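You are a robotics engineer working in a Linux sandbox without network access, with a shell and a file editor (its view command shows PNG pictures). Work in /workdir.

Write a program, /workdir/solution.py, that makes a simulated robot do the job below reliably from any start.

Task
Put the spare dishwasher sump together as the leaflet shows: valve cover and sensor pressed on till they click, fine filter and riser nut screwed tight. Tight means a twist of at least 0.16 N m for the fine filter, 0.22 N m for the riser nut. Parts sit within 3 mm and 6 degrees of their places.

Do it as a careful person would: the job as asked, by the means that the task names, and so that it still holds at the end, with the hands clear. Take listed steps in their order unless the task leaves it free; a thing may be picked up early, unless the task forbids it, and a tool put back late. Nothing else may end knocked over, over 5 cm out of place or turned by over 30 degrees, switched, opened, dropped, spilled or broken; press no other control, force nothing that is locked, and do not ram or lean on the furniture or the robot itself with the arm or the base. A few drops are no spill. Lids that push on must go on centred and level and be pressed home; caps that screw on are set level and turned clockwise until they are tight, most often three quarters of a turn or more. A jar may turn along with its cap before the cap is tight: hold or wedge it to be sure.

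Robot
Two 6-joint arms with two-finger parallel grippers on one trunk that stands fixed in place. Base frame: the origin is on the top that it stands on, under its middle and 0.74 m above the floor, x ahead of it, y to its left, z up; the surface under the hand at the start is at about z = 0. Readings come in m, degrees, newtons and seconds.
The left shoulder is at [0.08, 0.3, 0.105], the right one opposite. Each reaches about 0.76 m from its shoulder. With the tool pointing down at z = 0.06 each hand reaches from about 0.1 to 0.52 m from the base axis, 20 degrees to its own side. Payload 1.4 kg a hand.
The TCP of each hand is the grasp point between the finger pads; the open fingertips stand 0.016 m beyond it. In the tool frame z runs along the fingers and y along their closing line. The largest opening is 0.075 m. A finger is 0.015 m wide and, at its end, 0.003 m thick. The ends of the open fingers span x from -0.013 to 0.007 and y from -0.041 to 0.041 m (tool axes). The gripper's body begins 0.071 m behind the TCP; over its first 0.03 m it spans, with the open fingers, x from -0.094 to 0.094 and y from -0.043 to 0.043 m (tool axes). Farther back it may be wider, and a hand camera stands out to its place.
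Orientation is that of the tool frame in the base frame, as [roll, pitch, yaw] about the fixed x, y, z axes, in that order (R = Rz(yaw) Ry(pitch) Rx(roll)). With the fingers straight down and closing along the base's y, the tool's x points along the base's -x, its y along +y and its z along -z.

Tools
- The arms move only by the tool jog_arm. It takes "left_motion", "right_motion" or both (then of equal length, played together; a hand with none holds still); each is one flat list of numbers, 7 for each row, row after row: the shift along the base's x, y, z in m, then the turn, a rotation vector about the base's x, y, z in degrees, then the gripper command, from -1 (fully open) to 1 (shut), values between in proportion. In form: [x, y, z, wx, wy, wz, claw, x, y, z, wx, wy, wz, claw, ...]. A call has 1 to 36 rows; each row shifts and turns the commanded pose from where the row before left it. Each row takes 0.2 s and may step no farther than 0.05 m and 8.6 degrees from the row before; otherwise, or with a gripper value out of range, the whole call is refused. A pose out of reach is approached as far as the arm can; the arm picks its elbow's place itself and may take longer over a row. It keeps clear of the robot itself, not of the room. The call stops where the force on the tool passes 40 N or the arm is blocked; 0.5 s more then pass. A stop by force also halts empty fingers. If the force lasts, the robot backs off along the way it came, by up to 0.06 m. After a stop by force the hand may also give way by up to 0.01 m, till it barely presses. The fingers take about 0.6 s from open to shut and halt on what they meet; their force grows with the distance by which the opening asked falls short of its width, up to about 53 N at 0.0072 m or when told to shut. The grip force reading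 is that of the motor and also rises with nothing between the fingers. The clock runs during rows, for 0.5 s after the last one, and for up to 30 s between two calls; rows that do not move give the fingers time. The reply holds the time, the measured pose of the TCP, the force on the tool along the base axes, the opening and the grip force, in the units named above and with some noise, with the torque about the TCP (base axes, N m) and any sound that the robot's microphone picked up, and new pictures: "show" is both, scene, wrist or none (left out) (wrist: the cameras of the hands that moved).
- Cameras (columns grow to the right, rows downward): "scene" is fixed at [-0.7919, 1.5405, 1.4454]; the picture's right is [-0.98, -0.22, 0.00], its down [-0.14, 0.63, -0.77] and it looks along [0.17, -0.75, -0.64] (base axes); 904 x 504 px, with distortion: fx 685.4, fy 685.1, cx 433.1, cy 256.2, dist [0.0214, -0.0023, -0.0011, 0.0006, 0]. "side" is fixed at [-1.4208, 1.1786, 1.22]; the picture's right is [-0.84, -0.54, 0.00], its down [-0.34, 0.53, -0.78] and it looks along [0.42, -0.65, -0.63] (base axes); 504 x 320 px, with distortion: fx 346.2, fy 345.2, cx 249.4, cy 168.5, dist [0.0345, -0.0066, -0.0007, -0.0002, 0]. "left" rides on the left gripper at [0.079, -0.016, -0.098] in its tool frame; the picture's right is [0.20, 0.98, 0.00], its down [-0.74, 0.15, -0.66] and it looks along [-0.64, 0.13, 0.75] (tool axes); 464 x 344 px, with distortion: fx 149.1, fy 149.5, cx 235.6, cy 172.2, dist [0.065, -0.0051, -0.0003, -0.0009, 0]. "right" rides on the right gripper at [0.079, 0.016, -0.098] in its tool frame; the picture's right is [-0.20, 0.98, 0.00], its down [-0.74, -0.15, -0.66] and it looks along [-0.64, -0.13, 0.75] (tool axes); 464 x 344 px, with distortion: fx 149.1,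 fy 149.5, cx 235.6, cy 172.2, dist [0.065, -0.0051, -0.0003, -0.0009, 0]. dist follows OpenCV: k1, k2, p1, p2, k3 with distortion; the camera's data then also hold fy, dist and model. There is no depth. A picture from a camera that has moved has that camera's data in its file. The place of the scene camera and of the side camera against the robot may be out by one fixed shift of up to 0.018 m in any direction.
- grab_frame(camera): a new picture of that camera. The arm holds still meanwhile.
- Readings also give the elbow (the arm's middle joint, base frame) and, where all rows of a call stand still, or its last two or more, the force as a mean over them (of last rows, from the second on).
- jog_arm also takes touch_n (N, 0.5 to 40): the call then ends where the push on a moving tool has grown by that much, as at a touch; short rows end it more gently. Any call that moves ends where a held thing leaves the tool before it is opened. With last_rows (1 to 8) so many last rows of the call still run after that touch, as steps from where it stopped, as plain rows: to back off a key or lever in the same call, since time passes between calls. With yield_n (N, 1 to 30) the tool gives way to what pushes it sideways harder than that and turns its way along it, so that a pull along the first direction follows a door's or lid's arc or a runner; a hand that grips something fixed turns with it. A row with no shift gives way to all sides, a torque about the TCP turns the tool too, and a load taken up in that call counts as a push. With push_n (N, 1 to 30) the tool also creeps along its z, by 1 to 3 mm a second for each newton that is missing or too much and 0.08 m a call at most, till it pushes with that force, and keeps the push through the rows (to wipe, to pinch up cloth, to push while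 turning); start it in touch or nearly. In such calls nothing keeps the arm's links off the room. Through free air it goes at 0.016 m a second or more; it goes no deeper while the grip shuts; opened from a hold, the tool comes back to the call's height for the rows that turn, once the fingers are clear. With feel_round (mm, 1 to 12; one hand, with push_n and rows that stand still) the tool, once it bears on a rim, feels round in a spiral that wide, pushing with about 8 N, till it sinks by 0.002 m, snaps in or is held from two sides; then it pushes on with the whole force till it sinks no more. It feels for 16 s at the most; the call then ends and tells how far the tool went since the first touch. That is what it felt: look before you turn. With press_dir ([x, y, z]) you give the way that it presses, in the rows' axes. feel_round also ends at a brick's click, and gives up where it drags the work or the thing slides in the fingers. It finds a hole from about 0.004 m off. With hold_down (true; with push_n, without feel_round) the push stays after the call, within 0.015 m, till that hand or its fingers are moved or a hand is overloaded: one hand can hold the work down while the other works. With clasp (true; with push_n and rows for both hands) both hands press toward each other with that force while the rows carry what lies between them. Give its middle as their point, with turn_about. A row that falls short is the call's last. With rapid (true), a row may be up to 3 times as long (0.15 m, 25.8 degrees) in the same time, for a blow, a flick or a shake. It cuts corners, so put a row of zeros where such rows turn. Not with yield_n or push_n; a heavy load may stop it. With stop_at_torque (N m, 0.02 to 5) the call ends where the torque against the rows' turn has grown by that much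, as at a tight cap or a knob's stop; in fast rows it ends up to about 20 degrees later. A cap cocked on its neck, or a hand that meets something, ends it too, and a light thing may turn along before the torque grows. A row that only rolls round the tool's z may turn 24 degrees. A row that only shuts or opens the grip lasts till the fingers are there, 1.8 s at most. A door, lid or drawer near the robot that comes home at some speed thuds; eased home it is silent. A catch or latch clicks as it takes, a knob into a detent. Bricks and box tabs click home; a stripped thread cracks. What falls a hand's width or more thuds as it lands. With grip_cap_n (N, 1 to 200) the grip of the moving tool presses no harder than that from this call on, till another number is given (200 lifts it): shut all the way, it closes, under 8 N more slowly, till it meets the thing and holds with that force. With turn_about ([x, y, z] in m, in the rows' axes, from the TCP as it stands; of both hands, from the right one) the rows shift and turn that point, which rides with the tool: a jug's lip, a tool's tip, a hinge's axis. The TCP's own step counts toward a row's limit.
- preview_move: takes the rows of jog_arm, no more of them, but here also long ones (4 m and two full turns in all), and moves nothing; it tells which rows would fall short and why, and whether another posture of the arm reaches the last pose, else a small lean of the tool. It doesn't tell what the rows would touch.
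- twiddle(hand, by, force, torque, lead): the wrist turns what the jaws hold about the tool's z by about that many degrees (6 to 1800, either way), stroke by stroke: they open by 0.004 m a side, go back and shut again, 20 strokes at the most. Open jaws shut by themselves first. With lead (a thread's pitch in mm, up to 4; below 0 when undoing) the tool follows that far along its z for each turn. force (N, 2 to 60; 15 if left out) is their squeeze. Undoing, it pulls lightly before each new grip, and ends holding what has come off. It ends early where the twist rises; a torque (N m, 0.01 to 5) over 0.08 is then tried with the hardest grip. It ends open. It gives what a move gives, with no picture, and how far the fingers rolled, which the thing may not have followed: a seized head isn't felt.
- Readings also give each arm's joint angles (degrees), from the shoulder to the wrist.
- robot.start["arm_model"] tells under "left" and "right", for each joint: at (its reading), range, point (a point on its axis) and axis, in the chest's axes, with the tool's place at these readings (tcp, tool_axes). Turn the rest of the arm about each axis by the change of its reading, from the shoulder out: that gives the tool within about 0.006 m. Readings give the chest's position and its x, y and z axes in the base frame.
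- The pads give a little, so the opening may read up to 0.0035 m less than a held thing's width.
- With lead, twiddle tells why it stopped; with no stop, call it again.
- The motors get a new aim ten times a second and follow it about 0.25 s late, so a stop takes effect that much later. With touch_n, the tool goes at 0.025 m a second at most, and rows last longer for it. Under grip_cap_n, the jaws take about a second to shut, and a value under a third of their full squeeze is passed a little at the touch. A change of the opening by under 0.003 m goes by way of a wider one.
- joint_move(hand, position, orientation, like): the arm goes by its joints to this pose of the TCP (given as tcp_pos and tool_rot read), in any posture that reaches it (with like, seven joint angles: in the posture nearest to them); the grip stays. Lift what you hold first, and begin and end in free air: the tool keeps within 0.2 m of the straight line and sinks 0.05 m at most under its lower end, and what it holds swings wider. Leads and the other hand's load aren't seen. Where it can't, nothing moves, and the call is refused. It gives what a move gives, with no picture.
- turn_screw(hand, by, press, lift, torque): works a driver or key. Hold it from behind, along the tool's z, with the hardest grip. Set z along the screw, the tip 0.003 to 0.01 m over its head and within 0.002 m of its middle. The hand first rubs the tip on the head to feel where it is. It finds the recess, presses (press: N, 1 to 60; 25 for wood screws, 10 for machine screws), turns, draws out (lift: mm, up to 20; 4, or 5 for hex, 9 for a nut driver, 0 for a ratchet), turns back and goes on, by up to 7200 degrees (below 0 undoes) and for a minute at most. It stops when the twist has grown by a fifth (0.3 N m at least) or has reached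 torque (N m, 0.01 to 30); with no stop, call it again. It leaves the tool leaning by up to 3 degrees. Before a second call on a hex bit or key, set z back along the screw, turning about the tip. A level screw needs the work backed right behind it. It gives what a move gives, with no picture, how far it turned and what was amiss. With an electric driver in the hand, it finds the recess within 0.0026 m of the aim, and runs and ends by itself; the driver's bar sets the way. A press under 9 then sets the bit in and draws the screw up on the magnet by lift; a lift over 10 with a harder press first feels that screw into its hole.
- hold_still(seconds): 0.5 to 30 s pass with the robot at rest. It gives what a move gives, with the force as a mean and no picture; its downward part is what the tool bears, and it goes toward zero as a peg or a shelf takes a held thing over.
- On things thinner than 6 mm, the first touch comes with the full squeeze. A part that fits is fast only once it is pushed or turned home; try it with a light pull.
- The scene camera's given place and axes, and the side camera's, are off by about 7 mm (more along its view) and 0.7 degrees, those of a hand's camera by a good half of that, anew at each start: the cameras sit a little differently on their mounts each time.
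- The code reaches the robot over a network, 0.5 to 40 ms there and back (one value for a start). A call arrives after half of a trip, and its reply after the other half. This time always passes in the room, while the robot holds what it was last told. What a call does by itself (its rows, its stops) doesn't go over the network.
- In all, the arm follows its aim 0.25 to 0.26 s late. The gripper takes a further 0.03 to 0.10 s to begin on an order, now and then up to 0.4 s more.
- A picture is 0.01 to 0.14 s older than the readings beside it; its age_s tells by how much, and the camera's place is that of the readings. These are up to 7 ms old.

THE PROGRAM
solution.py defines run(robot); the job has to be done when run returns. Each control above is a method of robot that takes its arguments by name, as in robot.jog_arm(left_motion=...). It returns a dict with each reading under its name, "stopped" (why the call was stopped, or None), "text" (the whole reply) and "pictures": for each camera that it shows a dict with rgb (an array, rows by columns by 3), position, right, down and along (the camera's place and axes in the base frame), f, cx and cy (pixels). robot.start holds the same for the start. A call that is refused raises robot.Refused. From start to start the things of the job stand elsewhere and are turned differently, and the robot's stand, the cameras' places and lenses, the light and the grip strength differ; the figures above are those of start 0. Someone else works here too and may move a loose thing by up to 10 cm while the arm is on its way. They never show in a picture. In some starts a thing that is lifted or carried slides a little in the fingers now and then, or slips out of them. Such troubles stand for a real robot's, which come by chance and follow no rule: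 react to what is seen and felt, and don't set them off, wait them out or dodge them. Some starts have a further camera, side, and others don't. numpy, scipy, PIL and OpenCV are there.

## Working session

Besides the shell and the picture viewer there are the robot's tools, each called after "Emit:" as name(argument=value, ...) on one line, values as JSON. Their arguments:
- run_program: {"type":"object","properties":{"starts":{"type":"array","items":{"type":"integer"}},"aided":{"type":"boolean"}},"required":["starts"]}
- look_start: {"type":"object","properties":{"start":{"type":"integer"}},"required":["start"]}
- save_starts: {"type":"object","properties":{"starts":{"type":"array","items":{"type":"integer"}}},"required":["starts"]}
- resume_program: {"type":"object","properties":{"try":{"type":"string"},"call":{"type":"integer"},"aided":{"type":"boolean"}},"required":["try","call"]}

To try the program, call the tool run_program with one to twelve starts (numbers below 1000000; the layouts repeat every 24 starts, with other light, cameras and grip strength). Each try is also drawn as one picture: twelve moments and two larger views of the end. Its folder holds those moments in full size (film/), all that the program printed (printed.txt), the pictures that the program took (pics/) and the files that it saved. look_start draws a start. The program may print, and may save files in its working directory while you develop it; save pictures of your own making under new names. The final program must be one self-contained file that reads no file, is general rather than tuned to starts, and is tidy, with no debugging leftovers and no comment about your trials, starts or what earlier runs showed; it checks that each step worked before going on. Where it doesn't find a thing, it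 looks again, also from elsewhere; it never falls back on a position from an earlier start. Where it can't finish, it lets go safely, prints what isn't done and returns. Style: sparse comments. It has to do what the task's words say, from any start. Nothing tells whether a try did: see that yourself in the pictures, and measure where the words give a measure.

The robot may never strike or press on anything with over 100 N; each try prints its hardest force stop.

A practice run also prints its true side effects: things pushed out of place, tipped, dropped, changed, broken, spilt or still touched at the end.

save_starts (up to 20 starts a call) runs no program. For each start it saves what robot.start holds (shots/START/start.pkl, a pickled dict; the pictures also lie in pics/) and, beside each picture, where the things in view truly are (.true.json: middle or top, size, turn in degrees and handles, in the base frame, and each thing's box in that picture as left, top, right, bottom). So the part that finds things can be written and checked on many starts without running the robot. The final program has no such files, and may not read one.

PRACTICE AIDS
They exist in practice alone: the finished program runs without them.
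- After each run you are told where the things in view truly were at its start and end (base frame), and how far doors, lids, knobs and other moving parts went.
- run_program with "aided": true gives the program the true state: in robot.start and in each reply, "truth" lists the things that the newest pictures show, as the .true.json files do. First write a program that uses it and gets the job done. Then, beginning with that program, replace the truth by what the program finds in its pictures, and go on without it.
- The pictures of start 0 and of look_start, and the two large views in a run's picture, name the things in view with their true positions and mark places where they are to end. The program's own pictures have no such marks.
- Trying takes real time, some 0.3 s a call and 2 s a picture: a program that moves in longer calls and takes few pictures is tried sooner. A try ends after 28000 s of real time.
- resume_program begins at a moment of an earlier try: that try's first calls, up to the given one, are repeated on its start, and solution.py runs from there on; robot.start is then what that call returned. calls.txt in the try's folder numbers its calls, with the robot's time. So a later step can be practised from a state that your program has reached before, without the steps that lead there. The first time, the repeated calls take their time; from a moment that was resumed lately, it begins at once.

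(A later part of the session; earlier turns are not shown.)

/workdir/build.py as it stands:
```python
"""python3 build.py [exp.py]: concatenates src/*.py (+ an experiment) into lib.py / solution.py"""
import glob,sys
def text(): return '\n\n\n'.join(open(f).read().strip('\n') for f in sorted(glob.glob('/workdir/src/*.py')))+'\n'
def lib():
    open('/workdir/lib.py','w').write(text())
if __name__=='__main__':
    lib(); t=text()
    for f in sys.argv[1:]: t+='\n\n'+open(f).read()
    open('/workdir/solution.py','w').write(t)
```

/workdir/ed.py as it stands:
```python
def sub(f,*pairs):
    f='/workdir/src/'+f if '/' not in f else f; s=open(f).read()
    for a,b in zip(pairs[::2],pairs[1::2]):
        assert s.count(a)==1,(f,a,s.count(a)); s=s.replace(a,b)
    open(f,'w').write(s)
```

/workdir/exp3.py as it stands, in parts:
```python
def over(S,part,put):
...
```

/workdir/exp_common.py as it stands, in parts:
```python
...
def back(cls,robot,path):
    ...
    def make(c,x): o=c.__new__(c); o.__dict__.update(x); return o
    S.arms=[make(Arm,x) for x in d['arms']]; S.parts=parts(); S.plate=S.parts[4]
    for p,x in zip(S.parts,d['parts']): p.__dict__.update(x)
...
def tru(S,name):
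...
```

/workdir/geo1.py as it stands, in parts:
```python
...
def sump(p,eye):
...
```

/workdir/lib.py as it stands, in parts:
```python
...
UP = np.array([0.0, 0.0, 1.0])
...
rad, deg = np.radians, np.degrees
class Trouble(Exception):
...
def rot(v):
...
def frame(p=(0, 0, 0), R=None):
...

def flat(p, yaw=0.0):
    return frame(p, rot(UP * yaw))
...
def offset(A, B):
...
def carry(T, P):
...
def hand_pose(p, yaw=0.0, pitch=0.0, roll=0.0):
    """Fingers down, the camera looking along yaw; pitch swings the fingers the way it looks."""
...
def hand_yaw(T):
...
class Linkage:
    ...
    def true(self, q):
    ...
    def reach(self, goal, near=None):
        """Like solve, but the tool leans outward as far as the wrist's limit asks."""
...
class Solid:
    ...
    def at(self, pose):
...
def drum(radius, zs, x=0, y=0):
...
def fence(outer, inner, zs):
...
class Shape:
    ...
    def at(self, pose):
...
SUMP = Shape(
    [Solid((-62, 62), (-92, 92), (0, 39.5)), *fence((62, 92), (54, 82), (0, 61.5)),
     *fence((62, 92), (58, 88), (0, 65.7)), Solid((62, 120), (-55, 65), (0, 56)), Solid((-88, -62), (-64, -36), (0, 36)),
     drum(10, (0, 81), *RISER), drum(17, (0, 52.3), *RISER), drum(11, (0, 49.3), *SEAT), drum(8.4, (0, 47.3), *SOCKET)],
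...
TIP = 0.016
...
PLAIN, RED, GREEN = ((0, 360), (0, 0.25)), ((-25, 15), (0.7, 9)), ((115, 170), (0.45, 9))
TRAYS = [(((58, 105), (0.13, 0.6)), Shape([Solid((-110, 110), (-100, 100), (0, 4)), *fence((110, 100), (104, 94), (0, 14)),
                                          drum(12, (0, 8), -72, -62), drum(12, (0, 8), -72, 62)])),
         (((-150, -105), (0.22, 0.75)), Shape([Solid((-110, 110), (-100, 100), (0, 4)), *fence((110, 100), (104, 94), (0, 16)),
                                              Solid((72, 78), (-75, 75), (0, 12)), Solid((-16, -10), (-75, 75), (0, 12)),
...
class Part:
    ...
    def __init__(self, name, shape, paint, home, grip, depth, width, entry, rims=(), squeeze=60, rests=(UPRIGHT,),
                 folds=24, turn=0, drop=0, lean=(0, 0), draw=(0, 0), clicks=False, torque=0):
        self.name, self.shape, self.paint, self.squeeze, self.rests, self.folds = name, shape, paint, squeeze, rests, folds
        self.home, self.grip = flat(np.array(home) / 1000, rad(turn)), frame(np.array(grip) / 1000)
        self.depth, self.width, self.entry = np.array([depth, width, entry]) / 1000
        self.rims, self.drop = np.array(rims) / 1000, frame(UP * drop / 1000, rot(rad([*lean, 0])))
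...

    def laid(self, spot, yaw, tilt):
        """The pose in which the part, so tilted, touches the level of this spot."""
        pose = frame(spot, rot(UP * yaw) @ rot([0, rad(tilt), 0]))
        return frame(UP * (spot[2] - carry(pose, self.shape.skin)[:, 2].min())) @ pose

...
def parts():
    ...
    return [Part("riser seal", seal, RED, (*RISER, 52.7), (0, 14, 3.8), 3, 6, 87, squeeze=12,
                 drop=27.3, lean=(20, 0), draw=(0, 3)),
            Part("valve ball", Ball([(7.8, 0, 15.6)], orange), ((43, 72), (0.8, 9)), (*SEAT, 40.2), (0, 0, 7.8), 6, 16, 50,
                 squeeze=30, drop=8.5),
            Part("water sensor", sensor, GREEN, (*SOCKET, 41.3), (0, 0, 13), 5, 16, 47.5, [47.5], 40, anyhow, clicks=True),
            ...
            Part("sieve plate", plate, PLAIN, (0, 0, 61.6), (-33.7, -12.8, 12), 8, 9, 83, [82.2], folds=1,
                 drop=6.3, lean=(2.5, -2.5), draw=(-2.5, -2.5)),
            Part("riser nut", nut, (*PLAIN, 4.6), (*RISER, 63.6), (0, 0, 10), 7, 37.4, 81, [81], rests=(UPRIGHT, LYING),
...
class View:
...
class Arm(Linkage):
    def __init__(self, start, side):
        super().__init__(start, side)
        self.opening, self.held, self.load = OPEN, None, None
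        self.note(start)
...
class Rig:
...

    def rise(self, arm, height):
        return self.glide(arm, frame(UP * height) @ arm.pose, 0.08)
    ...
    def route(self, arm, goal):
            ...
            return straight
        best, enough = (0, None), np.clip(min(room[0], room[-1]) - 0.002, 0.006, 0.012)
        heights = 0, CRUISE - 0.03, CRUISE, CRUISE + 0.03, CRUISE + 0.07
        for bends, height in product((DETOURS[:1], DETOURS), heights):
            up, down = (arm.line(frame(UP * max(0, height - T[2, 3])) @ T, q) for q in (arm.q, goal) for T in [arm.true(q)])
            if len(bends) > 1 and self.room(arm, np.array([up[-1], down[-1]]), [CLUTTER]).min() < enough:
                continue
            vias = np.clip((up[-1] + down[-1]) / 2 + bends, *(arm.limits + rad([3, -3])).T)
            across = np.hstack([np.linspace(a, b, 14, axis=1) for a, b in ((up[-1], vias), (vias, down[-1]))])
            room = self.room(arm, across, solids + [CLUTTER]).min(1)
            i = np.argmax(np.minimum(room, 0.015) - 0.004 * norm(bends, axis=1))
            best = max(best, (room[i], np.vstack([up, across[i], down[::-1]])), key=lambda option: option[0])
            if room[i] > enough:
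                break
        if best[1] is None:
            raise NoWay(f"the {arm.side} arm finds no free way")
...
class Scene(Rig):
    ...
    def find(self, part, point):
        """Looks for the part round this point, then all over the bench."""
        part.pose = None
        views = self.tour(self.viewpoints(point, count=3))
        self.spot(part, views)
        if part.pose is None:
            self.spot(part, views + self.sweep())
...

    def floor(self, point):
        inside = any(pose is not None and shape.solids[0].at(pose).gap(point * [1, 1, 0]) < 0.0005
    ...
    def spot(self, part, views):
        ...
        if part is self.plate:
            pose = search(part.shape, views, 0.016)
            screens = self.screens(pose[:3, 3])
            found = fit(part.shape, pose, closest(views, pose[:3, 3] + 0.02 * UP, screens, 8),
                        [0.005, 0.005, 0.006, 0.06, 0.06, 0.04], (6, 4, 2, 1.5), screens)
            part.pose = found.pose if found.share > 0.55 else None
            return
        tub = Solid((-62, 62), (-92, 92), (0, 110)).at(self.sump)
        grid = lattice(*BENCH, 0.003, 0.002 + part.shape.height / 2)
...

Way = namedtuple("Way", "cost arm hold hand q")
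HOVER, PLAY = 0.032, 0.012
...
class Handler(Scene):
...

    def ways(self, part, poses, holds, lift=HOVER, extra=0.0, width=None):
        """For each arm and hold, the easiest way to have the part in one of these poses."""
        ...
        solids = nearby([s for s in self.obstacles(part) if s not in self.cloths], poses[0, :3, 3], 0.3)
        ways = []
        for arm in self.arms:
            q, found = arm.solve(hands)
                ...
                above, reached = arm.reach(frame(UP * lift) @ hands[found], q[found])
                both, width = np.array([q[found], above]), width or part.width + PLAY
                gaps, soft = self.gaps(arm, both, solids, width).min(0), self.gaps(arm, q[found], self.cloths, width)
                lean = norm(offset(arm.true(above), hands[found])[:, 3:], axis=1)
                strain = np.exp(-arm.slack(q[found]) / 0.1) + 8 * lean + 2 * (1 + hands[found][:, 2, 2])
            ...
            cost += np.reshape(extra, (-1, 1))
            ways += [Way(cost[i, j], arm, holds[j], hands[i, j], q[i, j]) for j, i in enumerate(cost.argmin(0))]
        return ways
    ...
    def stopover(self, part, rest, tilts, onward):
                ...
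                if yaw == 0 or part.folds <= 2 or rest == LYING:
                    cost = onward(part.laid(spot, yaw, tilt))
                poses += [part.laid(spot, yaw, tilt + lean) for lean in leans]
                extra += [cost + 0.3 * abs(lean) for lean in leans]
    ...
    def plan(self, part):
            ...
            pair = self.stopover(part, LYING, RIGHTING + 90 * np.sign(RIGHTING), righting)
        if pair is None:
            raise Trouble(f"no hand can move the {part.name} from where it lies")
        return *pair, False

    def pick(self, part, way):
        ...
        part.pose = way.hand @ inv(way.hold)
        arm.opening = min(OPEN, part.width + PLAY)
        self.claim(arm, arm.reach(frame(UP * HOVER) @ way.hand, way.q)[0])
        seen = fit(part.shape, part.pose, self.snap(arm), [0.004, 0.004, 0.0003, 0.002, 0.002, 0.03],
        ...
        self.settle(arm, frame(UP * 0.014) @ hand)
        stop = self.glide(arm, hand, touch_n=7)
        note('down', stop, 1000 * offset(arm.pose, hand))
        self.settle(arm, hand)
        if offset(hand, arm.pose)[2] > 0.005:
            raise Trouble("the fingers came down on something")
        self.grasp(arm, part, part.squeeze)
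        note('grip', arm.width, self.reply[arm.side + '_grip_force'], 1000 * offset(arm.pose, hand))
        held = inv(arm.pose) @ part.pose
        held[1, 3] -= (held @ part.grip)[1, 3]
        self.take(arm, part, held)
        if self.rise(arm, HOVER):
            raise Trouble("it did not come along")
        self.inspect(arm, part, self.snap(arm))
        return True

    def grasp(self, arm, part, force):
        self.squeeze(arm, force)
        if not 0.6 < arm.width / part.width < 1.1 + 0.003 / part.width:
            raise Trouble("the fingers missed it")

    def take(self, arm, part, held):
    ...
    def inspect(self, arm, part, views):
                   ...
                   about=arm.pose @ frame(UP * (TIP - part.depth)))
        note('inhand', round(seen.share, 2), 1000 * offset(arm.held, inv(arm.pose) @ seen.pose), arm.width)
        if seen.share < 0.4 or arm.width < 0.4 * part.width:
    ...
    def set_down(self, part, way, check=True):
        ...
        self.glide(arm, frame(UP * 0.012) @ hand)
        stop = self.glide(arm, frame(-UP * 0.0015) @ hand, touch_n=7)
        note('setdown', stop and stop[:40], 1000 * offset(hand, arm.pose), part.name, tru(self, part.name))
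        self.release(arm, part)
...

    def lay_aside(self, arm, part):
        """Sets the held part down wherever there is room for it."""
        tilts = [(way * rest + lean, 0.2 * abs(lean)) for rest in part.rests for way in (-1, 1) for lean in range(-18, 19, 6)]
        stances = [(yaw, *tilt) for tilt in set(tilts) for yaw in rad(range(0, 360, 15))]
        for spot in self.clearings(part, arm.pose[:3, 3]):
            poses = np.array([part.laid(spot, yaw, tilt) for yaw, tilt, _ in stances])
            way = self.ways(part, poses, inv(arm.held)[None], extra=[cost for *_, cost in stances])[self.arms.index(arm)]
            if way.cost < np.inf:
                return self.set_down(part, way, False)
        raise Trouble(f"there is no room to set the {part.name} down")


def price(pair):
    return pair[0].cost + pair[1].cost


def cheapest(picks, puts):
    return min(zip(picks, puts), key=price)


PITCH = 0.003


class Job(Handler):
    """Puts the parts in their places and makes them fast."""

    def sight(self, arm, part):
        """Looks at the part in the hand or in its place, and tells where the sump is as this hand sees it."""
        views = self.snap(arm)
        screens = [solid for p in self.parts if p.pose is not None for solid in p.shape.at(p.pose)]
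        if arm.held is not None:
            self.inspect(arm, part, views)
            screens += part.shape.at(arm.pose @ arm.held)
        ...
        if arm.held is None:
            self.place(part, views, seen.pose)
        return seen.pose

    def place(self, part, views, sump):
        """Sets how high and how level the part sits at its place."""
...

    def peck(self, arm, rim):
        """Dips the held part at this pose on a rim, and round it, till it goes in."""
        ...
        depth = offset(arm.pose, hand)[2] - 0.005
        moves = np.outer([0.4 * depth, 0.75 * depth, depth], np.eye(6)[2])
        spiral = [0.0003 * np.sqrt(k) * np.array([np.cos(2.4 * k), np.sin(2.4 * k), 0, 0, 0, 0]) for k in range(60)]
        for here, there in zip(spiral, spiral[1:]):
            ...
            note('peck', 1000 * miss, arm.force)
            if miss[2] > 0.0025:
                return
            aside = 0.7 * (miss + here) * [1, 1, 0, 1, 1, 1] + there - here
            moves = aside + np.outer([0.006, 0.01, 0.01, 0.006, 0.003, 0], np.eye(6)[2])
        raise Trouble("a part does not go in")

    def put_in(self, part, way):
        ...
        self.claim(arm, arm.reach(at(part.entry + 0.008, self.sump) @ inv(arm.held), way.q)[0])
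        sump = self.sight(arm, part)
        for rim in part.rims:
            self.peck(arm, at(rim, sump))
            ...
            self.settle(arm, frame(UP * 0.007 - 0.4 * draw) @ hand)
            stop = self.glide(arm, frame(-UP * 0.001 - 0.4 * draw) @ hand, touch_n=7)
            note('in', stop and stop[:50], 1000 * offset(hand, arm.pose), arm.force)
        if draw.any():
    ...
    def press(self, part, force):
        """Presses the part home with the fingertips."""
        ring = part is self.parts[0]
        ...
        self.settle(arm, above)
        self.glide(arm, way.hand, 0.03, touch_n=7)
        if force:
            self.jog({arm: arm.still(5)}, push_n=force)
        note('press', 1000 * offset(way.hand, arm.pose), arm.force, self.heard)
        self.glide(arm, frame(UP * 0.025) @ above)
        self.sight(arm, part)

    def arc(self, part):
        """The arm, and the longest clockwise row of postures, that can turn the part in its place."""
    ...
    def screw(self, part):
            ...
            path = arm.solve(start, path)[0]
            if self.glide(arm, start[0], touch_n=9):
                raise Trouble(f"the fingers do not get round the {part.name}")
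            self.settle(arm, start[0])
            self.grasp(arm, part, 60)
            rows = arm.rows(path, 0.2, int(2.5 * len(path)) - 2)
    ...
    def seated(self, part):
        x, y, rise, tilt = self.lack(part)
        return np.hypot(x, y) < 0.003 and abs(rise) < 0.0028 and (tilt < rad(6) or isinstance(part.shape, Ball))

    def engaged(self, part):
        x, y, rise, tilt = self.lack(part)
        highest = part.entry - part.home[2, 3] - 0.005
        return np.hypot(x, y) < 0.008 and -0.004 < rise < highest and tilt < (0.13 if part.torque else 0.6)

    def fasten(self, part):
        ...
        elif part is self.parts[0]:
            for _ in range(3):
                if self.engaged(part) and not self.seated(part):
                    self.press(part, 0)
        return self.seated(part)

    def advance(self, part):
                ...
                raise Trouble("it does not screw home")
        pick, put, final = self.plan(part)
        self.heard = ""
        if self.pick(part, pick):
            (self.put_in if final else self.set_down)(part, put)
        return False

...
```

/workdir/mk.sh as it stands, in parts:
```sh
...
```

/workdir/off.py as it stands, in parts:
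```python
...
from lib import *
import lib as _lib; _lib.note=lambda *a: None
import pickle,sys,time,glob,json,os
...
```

```bash
cd /workdir && python3 - <<'E'
from ed import sub
sub('17_parts.py',"*fence((110, 100), (104, 94), (0, 14)),\n                                          drum(12, (0, 8), -72, -62), drum(12, (0, 8), -72, 62)])),",
"*fence((110, 100), (106, 96), (0, 14)),\n                                          drum(9.5, (0, 12), -70, -63), drum(8, (0, 7), -70, 61)])),",
"*fence((110, 100), (104, 94), (0, 16)),","*fence((110, 100), (106, 96), (0, 16)),",
"draw=(0, 0), clicks=False, torque=0):","draw=(0, 0), clicks=False, torque=0, leeway=2.8):",
"self.depth, self.width, self.entry = np.array([depth, width, entry]) / 1000","self.depth, self.width, self.entry, self.leeway = np.array([depth, width, entry, leeway]) / 1000",
"drop=27.3, lean=(20, 0), draw=(0, 3)),","drop=27.3, lean=(20, 0), draw=(0, 3), leeway=8),",
"squeeze=30, drop=8.5),","squeeze=30, drop=8.5, leeway=4),",
"draw=(-2.5, -2.5)),","draw=(-2.5, -2.5), leeway=1.5),",
'''    def laid(self, spot, yaw, tilt):
        """The pose in which the part, so tilted, touches the level of this spot."""
        pose = frame(spot, rot(UP * yaw) @ rot([0, rad(tilt), 0]))
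''','''    def laid(self, spot, yaw, stance):
        """The pose in which the part, in this stance and then turned, touches the level of this spot."""
        pose = frame(spot, rot(UP * yaw) @ stance)
''')
sub('00_base.py',"def flat(p, yaw=0.0):","def tipped(degrees):\n    return rot([0, rad(degrees), 0])\n\n\ndef flat(p, yaw=0.0):")
sub('36_find.py',"rot(UP * yaw) @ rot([0, rad(tilt), 0])","rot(UP * yaw) @ tipped(tilt)")
sub('40_robot.py',"self.opening, self.held, self.load = OPEN, None, None","self.opening, self.held, self.load, self.stance = OPEN, None, None, None",
'''    def rise(self, arm, height):''','''    def lower(self, arm, goal):
        """Takes the tool down to the goal or onto what it meets; the joints' friction alone does not end it."""
        for _ in range(4):
            height = arm.pose[2, 3]
            if not self.glide(arm, goal, touch_n=7) or height - arm.pose[2, 3] < 0.0008:
                break
        return offset(goal, arm.pose)[2]

    def rise(self, arm, height):''',
'''        best, enough = (0, None), np.clip''','''        best, enough = (-1, None), np.clip''',
'''            if len(bends) > 1 and self.room(arm, np.array([up[-1], down[-1]]), [CLUTTER]).min() < enough:
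                continue
''','',
'''            room = self.room(arm, across, solids + [CLUTTER]).min(1)
            i = np.argmax(np.minimum(room, 0.015) - 0.004 * norm(bends, axis=1))
            best = max(best, (room[i], np.vstack([up, across[i], down[::-1]])), key=lambda option: option[0])
            if room[i] > enough:
                break
''','''            room, over = self.room(arm, across, solids).min(1), self.gaps(arm, across, [CLUTTER], load=arm.load).min(-1)
            merit = np.minimum(room, 0.015) + 0.3 * np.minimum(over, 0.012).mean(1) - 0.003 * norm(bends, axis=1)
            i = np.argmax(merit - 2 * (room < 0.002))
            if room[i] >= 0.002 and merit[i] > best[0]:
                best = merit[i], np.vstack([up, across[i], down[::-1]])
            if min(room[i], over[i].min()) > enough:
                return np.vstack([up, across[i], down[::-1]])
''',
"for bends, height in product((DETOURS[:1], DETOURS), heights):","for bends, height in [*product([DETOURS[:1]], heights), *product([DETOURS], heights[2:])]:")
s=open('src/60_handling.py').read()
a=s.index("    def lay_aside("); b=s.index("def price(")
s=s[:a]+'''    def lay_aside(self, arm, part):
        """Sets the held part down as it lay before, wherever there is room for it."""
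        for spot in self.clearings(part, arm.pose[:3, 3]):
            poses = np.array([part.laid(spot, yaw, arm.stance) for yaw in rad(range(0, 360, 15))])
            way = self.ways(part, poses, inv(arm.held)[None], opening=arm.width + PLAY)[self.arms.index(arm)]
            if way.cost < np.inf:
                return self.set_down(part, way, False)
        raise Trouble(f"there is no room to set the {part.name} down")

    def extract(self, part):
        """Takes the part out of a tight spot by any grip that fits, and lays it aside."""
        ways, floor = [], carry(part.pose, part.shape.skin)[:, 2].min()
        for yaw, play in product(rad(range(0, 360, 15)), (0.005, 0.011)):
            across = [carry(part.pose, part.shape.skin) @ rot(UP * (yaw + turn))[:, 1] for turn in (0, -0.1, 0.1)]
            width, before, after = np.ptp(across, axis=1)
            point = part.middle + (across[0].min() + width / 2 - part.middle @ rot(UP * yaw)[:, 1]) * rot(UP * yaw)[:, 1]
            depth = min(0.004, point[2] - floor - 0.0025)
            hands = np.array([hand_pose(point, yaw, pitch) @ frame(UP * (depth - TIP)) for pitch in rad([0, -20, 20])])
            if width + play <= OPEN:
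                extra = 0.003 / play + 4 * (abs(after - before) + 2 * width - before - after) / width
                ways += self.ways(part, part.pose[None], inv(part.pose) @ hands, extra=extra, opening=width + play)
        way = min(ways, key=lambda way: way.cost, default=None)
        if way is None or way.cost == np.inf:
            raise Trouble("no hand can take it from where it lies")
        note('extract', way.cost, way.opening, deg(hand_yaw(way.hand)))
        if self.pick(part, way):
            self.lay_aside(way.arm, part)


'''+s[b:]
open('src/60_handling.py','w').write(s)
sub('60_handling.py','"cost arm hold hand q"','"cost arm hold hand q opening"',
"extra=0.0, width=None):","extra=0.0, opening=None):",
"        ways = []\n        for arm in self.arms:","        ways, opening = [], min(OPEN, opening or part.width + PLAY)\n        for arm in self.arms:",
"                both, width = np.array([q[found], above]), width or part.width + PLAY\n                gaps, soft = self.gaps(arm, both, solids, width).min(0), self.gaps(arm, q[found], self.cloths, width)\n",
"                gaps = self.gaps(arm, np.array([q[found], above]), solids, opening).min(0)\n                soft = self.gaps(arm, q[found], self.cloths, opening)\n",
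"hands[i, j], q[i, j]) for","hands[i, j], q[i, j], opening) for",
"onward(part.laid(spot, yaw, tilt))","onward(part.laid(spot, yaw, tipped(tilt)))",
"part.laid(spot, yaw, tilt + lean)","part.laid(spot, yaw, tipped(tilt + lean))",
'''        if pair is None:
            raise Trouble(f"no hand can move the {part.name} from where it lies")
        return *pair, False
''','''        return pair and (*pair, False)
''',
"        arm.opening = min(OPEN, part.width + PLAY)\n","        arm.opening = way.opening\n",
'''        stop = self.glide(arm, hand, touch_n=7)
        note('down', stop, 1000 * offset(arm.pose, hand))
''','''        self.lower(arm, hand)
        note('down', 1000 * offset(arm.pose, hand))
''',
"        self.grasp(arm, part, part.squeeze)\n","        self.grasp(arm, part.squeeze)\n",
"held[1, 3] -= (held @ part.grip)[1, 3]\n","held[1, 3] -= (held @ way.hold)[1, 3]\n        arm.stance = part.pose[:3, :3]\n",
'''        self.inspect(arm, part, self.snap(arm))
        return True

    def grasp(self, arm, part, force):
        self.squeeze(arm, force)
        if not 0.6 < arm.width / part.width < 1.1 + 0.003 / part.width:
''','''        return True

    def grasp(self, arm, force):
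        opening = arm.opening
        self.squeeze(arm, force)
        if not max(0.003, opening - PLAY - 0.007) < arm.width < opening - 0.002:
''',
'''        stop = self.glide(arm, frame(-UP * 0.0015) @ hand, touch_n=7)
        note('setdown', stop and stop[:40],''','''        self.lower(arm, frame(-UP * 0.0015) @ hand)
        note('setdown',''')
sub('50_scene.py','''        part.pose = None
        views = self.tour(self.viewpoints(point, count=3))
        self.spot(part, views)
''','''        part.pose, place = None, carry(self.sump @ part.home, UP * part.shape.height / 2)
        views = self.tour(self.viewpoints(point, count=3))
        seen = self.perch(part, views, self.sump) if norm((point - place)[:2]) < 0.05 else None
        if seen and seen.share > 0.6:
            part.pose = seen.pose
        else:
            self.spot(part, views)
''','''    def floor(self, point):''','''    def perch(self, part, views, sump):
        """How high and how level the part sits at its place."""
        home = sump @ part.home
        screens = self.screens(home[:3, 3], part)
        fits = [fit(part.shape, frame(UP * z) @ home, views, [0.0007, 0.0007, 0.002] + [0.015 + 4 * z] * 3, (4, 2, 1.5), screens)
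                for z in np.arange(0, part.entry - part.home[2, 3], 0.003)[:11]]
        return max(fits, key=lambda seen: seen.share - 10 * seen.pose[2, 3])

    def floor(self, point):''',
'''            pose = search(part.shape, views, 0.016)
            screens = self.screens(pose[:3, 3])
            found = fit(part.shape, pose, closest(views, pose[:3, 3] + 0.02 * UP, screens, 8),
                        [0.005, 0.005, 0.006, 0.06, 0.06, 0.04], (6, 4, 2, 1.5), screens)
            part.pose = found.pose if found.share > 0.55 else None
            return
''','''            for pose in (search(part.shape, views, height) for height in (0.016, 0.072)):
                screens = self.screens(pose[:3, 3])
                found = fit(part.shape, pose, closest(views, pose[:3, 3] + 0.02 * UP, screens, 8),
                            [0.005, 0.005, 0.006, 0.06, 0.06, 0.04], (6, 4, 2, 1.5), screens)
                if found.share > 0.55:
                    part.pose = found.pose
                    break
            return
''')
s=open('src/70_job.py').read()
a=s.index("    def place("); b=s.index("    def peck(")
s=s[:a]+s[b:]
open('src/70_job.py','w').write(s)
sub('70_job.py','''            self.place(part, views, seen.pose)
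''','''            found = self.perch(part, views, seen.pose)
            note('place', part.name, round(found.share, 2), 1000 * offset(seen.pose @ part.home, found.pose))
            if found.share < 0.45:
                raise Trouble("it is not at its place")
            part.pose = self.sump @ inv(seen.pose) @ found.pose
''','''            if miss[2] > 0.0025:
                return
            aside = 0.7 * (miss + here) * [1, 1, 0, 1, 1, 1] + there - here
            moves = aside + np.outer([0.006, 0.01, 0.01, 0.006, 0.003, 0], np.eye(6)[2])
''','''            deeper = 0.003 * (0.0008 < miss[2] < 0.0028)
            if deeper:
                self.wiggle(arm, [-deeper * RAISED])
                note('more', 1000 * offset(arm.pose @ arm.held, rim), arm.force)
            if offset(arm.pose @ arm.held, rim)[2] > 0.0028:
                return
            aside = 0.7 * (miss + here) * (1 - RAISED) + there - here
            moves = aside + np.outer(deeper + np.array([0.006, 0.01, 0.01, 0.006, 0.003, 0]), RAISED)
''',"depth], np.eye(6)[2])","depth], RAISED)","PITCH = 0.003\n","PITCH = 0.003\nRAISED = np.eye(6)[2]\n",
'raise Trouble("a part does not go in")','raise Trouble("it does not go in")',
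"for k in range(60)]","for k in range(45)]",
'''            stop = self.glide(arm, frame(-UP * 0.001 - 0.4 * draw) @ hand, touch_n=7)
            note('in', stop and stop[:50], ''','''            self.lower(arm, frame(-UP * 0.001 - 0.4 * draw) @ hand)
            note('in', ''',
'''"""Presses the part home with the fingertips."""''','''"""Presses the part with the fingertips, and tells whether they got down to where its top belongs."""''',
"        self.glide(arm, way.hand, 0.03, touch_n=7)\n","        home = self.lower(arm, way.hand) < 0.003\n",
'''        self.glide(arm, frame(UP * 0.025) @ above)
        self.sight(arm, part)
''','''        self.glide(arm, frame(UP * 0.025) @ above)
        self.sight(arm, part)
        return home
''',
'''            if self.glide(arm, start[0], touch_n=9):
                raise Trouble(f"the fingers do not get round the {part.name}")
''','''            if total == 0 and self.lower(arm, start[0]) > 0.005:
                raise Trouble("the fingers do not get round it")
''',"self.grasp(arm, part, 60)","self.grasp(arm, 60)",
'''        x, y, rise, tilt = self.lack(part)
        return np.hypot(x, y) < 0.003 and abs(rise) < 0.0028 and (tilt < rad(6) or isinstance(part.shape, Ball))
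''','''        x, y, rise, tilt = self.lack(part)
        level = tilt < 33 * part.leeway or isinstance(part.shape, Ball)
        return np.hypot(x, y) < 0.0028 and -0.003 < rise < part.leeway and level
''',"part.home[2, 3] - 0.005\n","part.home[2, 3] - 0.002\n",
'''            for _ in range(3):
                if self.engaged(part) and not self.seated(part):
                    self.press(part, 0)
''','''            return any(self.engaged(part) and self.press(part, 0) and self.seated(part) for _ in range(3))
''',
'''        pick, put, final = self.plan(part)
        self.heard = ""
        if self.pick(part, pick):
            (self.put_in if final else self.set_down)(part, put)
''','''        plan, self.heard = self.plan(part), ""
        if plan is None:
            self.extract(part)
        elif self.pick(part, plan[0]):
            _, put, final = plan
            self.inspect(put.arm, part, self.snap(put.arm))
            (self.put_in if final else self.set_down)(part, put)
''')
E
sed -i "s/S.arms=\[make(Arm,x) for x in d\['arms'\]\]/S.arms=[make(Arm,{'stance':np.eye(3),**x}) for x in d['arms']]/" exp_common.py
./mk.sh; cat > t20.py <<'E'
from off import *
import lib as _lib
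_lib.note=lambda *a: print(*a)
S=handler('runs/024_start28/state_112.pkl',Job); p=S.parts[2]
t=time.time(); pl=S.plan(p); print(pl and [(w.cost,w.arm.side,deg(hand_yaw(w.hand))) for w in pl[:2]],time.time()-t)
S.pick=lambda *a: False
t=time.time(); S.extract(p); print(time.time()-t)
S=handler('runs/024_start29/state_330.pkl',Job); arm=S.arms[0]; p=S.parts[6]
holds,homes=S.homeward(p); w=homes[0]; t=time.time(); P=S.route(arm,arm.reach(frame(UP*0.06)@w.hand,w.q)[0]); print(time.time()-t,S.room(arm,P,S.obstacles())[3:-5].min(),(1000*arm.true(P[::4])[:,:3,3]).round().tolist())
# at-place test, part absent
S=handler('runs/024_start27/state_307.pkl',Job)
for i,calls in ((5,[307]),(6,[307,338,403]),(7,[455])):
    for c in calls:
        V=views('024_start27',S.arms,[c]); print(S.parts[i].name,c,round(S.perch(S.parts[i],V,S.sump).share,2))
S=handler('runs/024_start25/state_130.pkl',Job); V=views('024_start25',S.arms,range(87,100)); print(len(V)); S.parts[0].pose=S.sump@S.parts[0].home
for p in S.parts[:5]: print(p.name,round(S.perch(p,V,S.sump).share,2),round(S.perch(p,V[-1:],S.sump).share,2))
E
python3 t20.py
```

```text
None 0.30271363258361816
extract 0.7698015463224814 0.03110544753509398 -14.999999999999993
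1.1364970207214355
2.8615992069244385 0.031750621447752723 [[305.0, -138.0, 106.0], [315.0, -121.0, 134.0], [342.0, -50.0, 155.0], [349.0, 18.0, 172.0], [342.0, 78.0, 186.0], [330.0, 116.0, 195.0], [310.0, 156.0, 202.0], [288.0, 186.0, 205.0], [278.0, 199.0, 194.0], [278.0, 199.0, 148.0]]
riser nut 307 0.71
fine filter 307 0.52
fine filter 338 0.64
fine filter 403 0.57
coarse strainer 455 0.13
4
riser seal 0.68 0.91
valve ball 0.0 0.0
water sensor 0.0 0.0
valve cover 0.0 0.0
sieve plate 0.44 0.66
```

```bash
cd /workdir && python3 - <<'E'
from ed import sub
sub('50_scene.py','''        seen = self.perch(part, views, self.sump) if norm((point - place)[:2]) < 0.05 else None
        if seen and seen.share > 0.6:
            part.pose = seen.pose
        else:
            self.spot(part, views)
''','''        self.spot(part, views)
        if part.pose is None and part is not self.plate and norm((point - place)[:2]) < 0.05:
            with suppress(Trouble):
                self.perch(part, closest(views, place, count=1), 0.72)
''','''    def perch(self, part, views, sump):
        """How high and how level the part sits at its place."""
        home = sump @ part.home
        screens = self.screens(home[:3, 3], part)
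        fits = [fit(part.shape, frame(UP * z) @ home, views, [0.0007, 0.0007, 0.002] + [0.015 + 4 * z] * 3, (4, 2, 1.5), screens)
                for z in np.arange(0, part.entry - part.home[2, 3], 0.003)[:11]]
        return max(fits, key=lambda seen: seen.share - 10 * seen.pose[2, 3])
''','''    def sump_in(self, views, screens=()):
        """Where the sump is as the hand that took these views sees it."""
        screens = [*screens] + [solid for part in self.parts if part.pose is not None for solid in part.shape.at(part.pose)]
        seen = fit(SUMP, self.sump, views, ON_TABLE, (4, 2, 1.5), screens)
        note('sump', round(seen.share, 2), 1000 * offset(self.sump, seen.pose))
        if seen.share < 0.4:
            raise Trouble("the sump is not where it was")
        return seen.pose

    def perch(self, part, views, least=0.45):
        """Sets how high and how level the part sits at its place."""
        sump = self.sump_in(views)
        home, screens = sump @ part.home, self.screens(sump[:3, 3], part)
        fits = [fit(part.shape, frame(UP * z) @ home, views, [0.0007, 0.0007, 0.002] + [0.015 + 4 * z] * 3, (4, 2, 1.5), screens)
                for z in np.arange(0, part.entry - part.home[2, 3], 0.003)[:11]]
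        seen = max(fits, key=lambda seen: seen.share - 10 * seen.pose[2, 3])
        note('place', part.name, round(seen.share, 2), 1000 * offset(home, seen.pose), tru(self, part.name),
             part is self.plate or round(painted(part, seen.pose, views, screens), 2))
        if seen.share < least or part is not self.plate and painted(part, seen.pose, views, screens) < 0.3:
            raise Trouble("it is not at its place")
        part.pose = self.sump @ inv(sump) @ seen.pose
''')
s=open('src/70_job.py').read()
a=s.index("    def sight("); b=s.index("    def peck(")
s=s[:a]+s[b:]
s=s.replace('''        sump = self.sight(arm, part)
''','''        views = self.snap(arm)
        self.inspect(arm, part, views)
        sump = self.sump_in(views, part.shape.at(arm.pose @ arm.held))
''').replace("self.sight(arm, part)","self.perch(part, self.snap(arm))")
open('src/70_job.py','w').write(s)
sub('60_handling.py',"inv(arm.pose) @ seen.pose), arm.width)","inv(arm.pose) @ seen.pose), arm.width, slid(self, arm, part, seen.pose))")
E
cat >> exp_common.py <<'E'
def slid(S,arm,part,pose):
    for t in S.reply.get('truth',[]):
        if t['name']==part.name: return (1000*(np.array(t['centre'])-carry(pose,UP*part.shape.height/2))).round(1),t['tilt']
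E
sed -i 's/import lib as _lib; _lib.note=lambda \*a: None/import lib as _lib; _lib.note=_lib.tru=_lib.slid=lambda *a: None/' off.py
./mk.sh && python3 -m pyflakes solution.py 2>/dev/null | head; cat > t20.py <<'E'
from off import *
import lib as _lib
_lib.note=lambda *a: print(*a) if a[0]=='place' else 0
S=handler('runs/024_start27/state_488.pkl',Job)
for i,c in ((0,70),(0,77),(1,103),(2,134),(3,258),(4,307),(5,307),(5,338),(5,403),(6,403),(6,435),(6,455),(7,488)):
    for p in S.parts: p.pose=S.sump@p.home if S.parts.index(p)<=i else None
    try: S.perch(S.parts[i],views('024_start27',S.arms,[c]))
    except Trouble as e: print('   ',e)
E
python3 t20.py
```

```text
place riser seal 0.84 [ -0.4   1.1   3.6 -51.1 -11.9  -0. ] None 0.75
place riser seal 0.95 [ -1.1  -0.2   3.6  18.4 -51.1   0.2] None 0.79
place valve ball 1.0 [-0.  -0.5  0.4  1.9 -0.  -0.1] None 0.77
place water sensor 0.87 [-0.4 -0.   1.  -1.9 -3.2 -0. ] None 0.96
place valve cover 0.97 [ 0.6 -0.1  0.8 -0.8  0.4  0. ] None 0.96
place sieve plate 0.78 [ 0.7 -0.2 -0.6  2.7  9.3 -0.9] None True
place riser nut 0.73 [  0.   -0.4   7.  -16.3  -2.1  -0.1] None 0.3
    it is not at its place
place riser nut 0.88 [  0.2   0.2   8.5  20.3 -29.7  -0. ] None 0.95
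place riser nut 0.92 [-0.2  0.1  0.5 38.1 -8.6 -0. ] None 0.95
place fine filter 0.52 [-0.3 -0.   5.1  6.  -5.2 -0.1] None 0.91
place fine filter 0.88 [-0.1  0.4  2.9  6.6 -7.3  0. ] None 0.96
place fine filter 0.8 [-0.4 -0.2 -0.5  1.7  0.5 -0. ] None 0.96
place coarse strainer 0.81 [ 0.  -0.2 -0.9 19.6 28.6 11.3] None 0.92
```

```bash
cd /workdir && python3 - <<'E'
from ed import sub
sub('50_scene.py',"painted(part, seen.pose, views, screens) < 0.3:","painted(part, seen.pose, views, screens) < 0.45:")
E
./mk.sh
```

```text
(no output)
```

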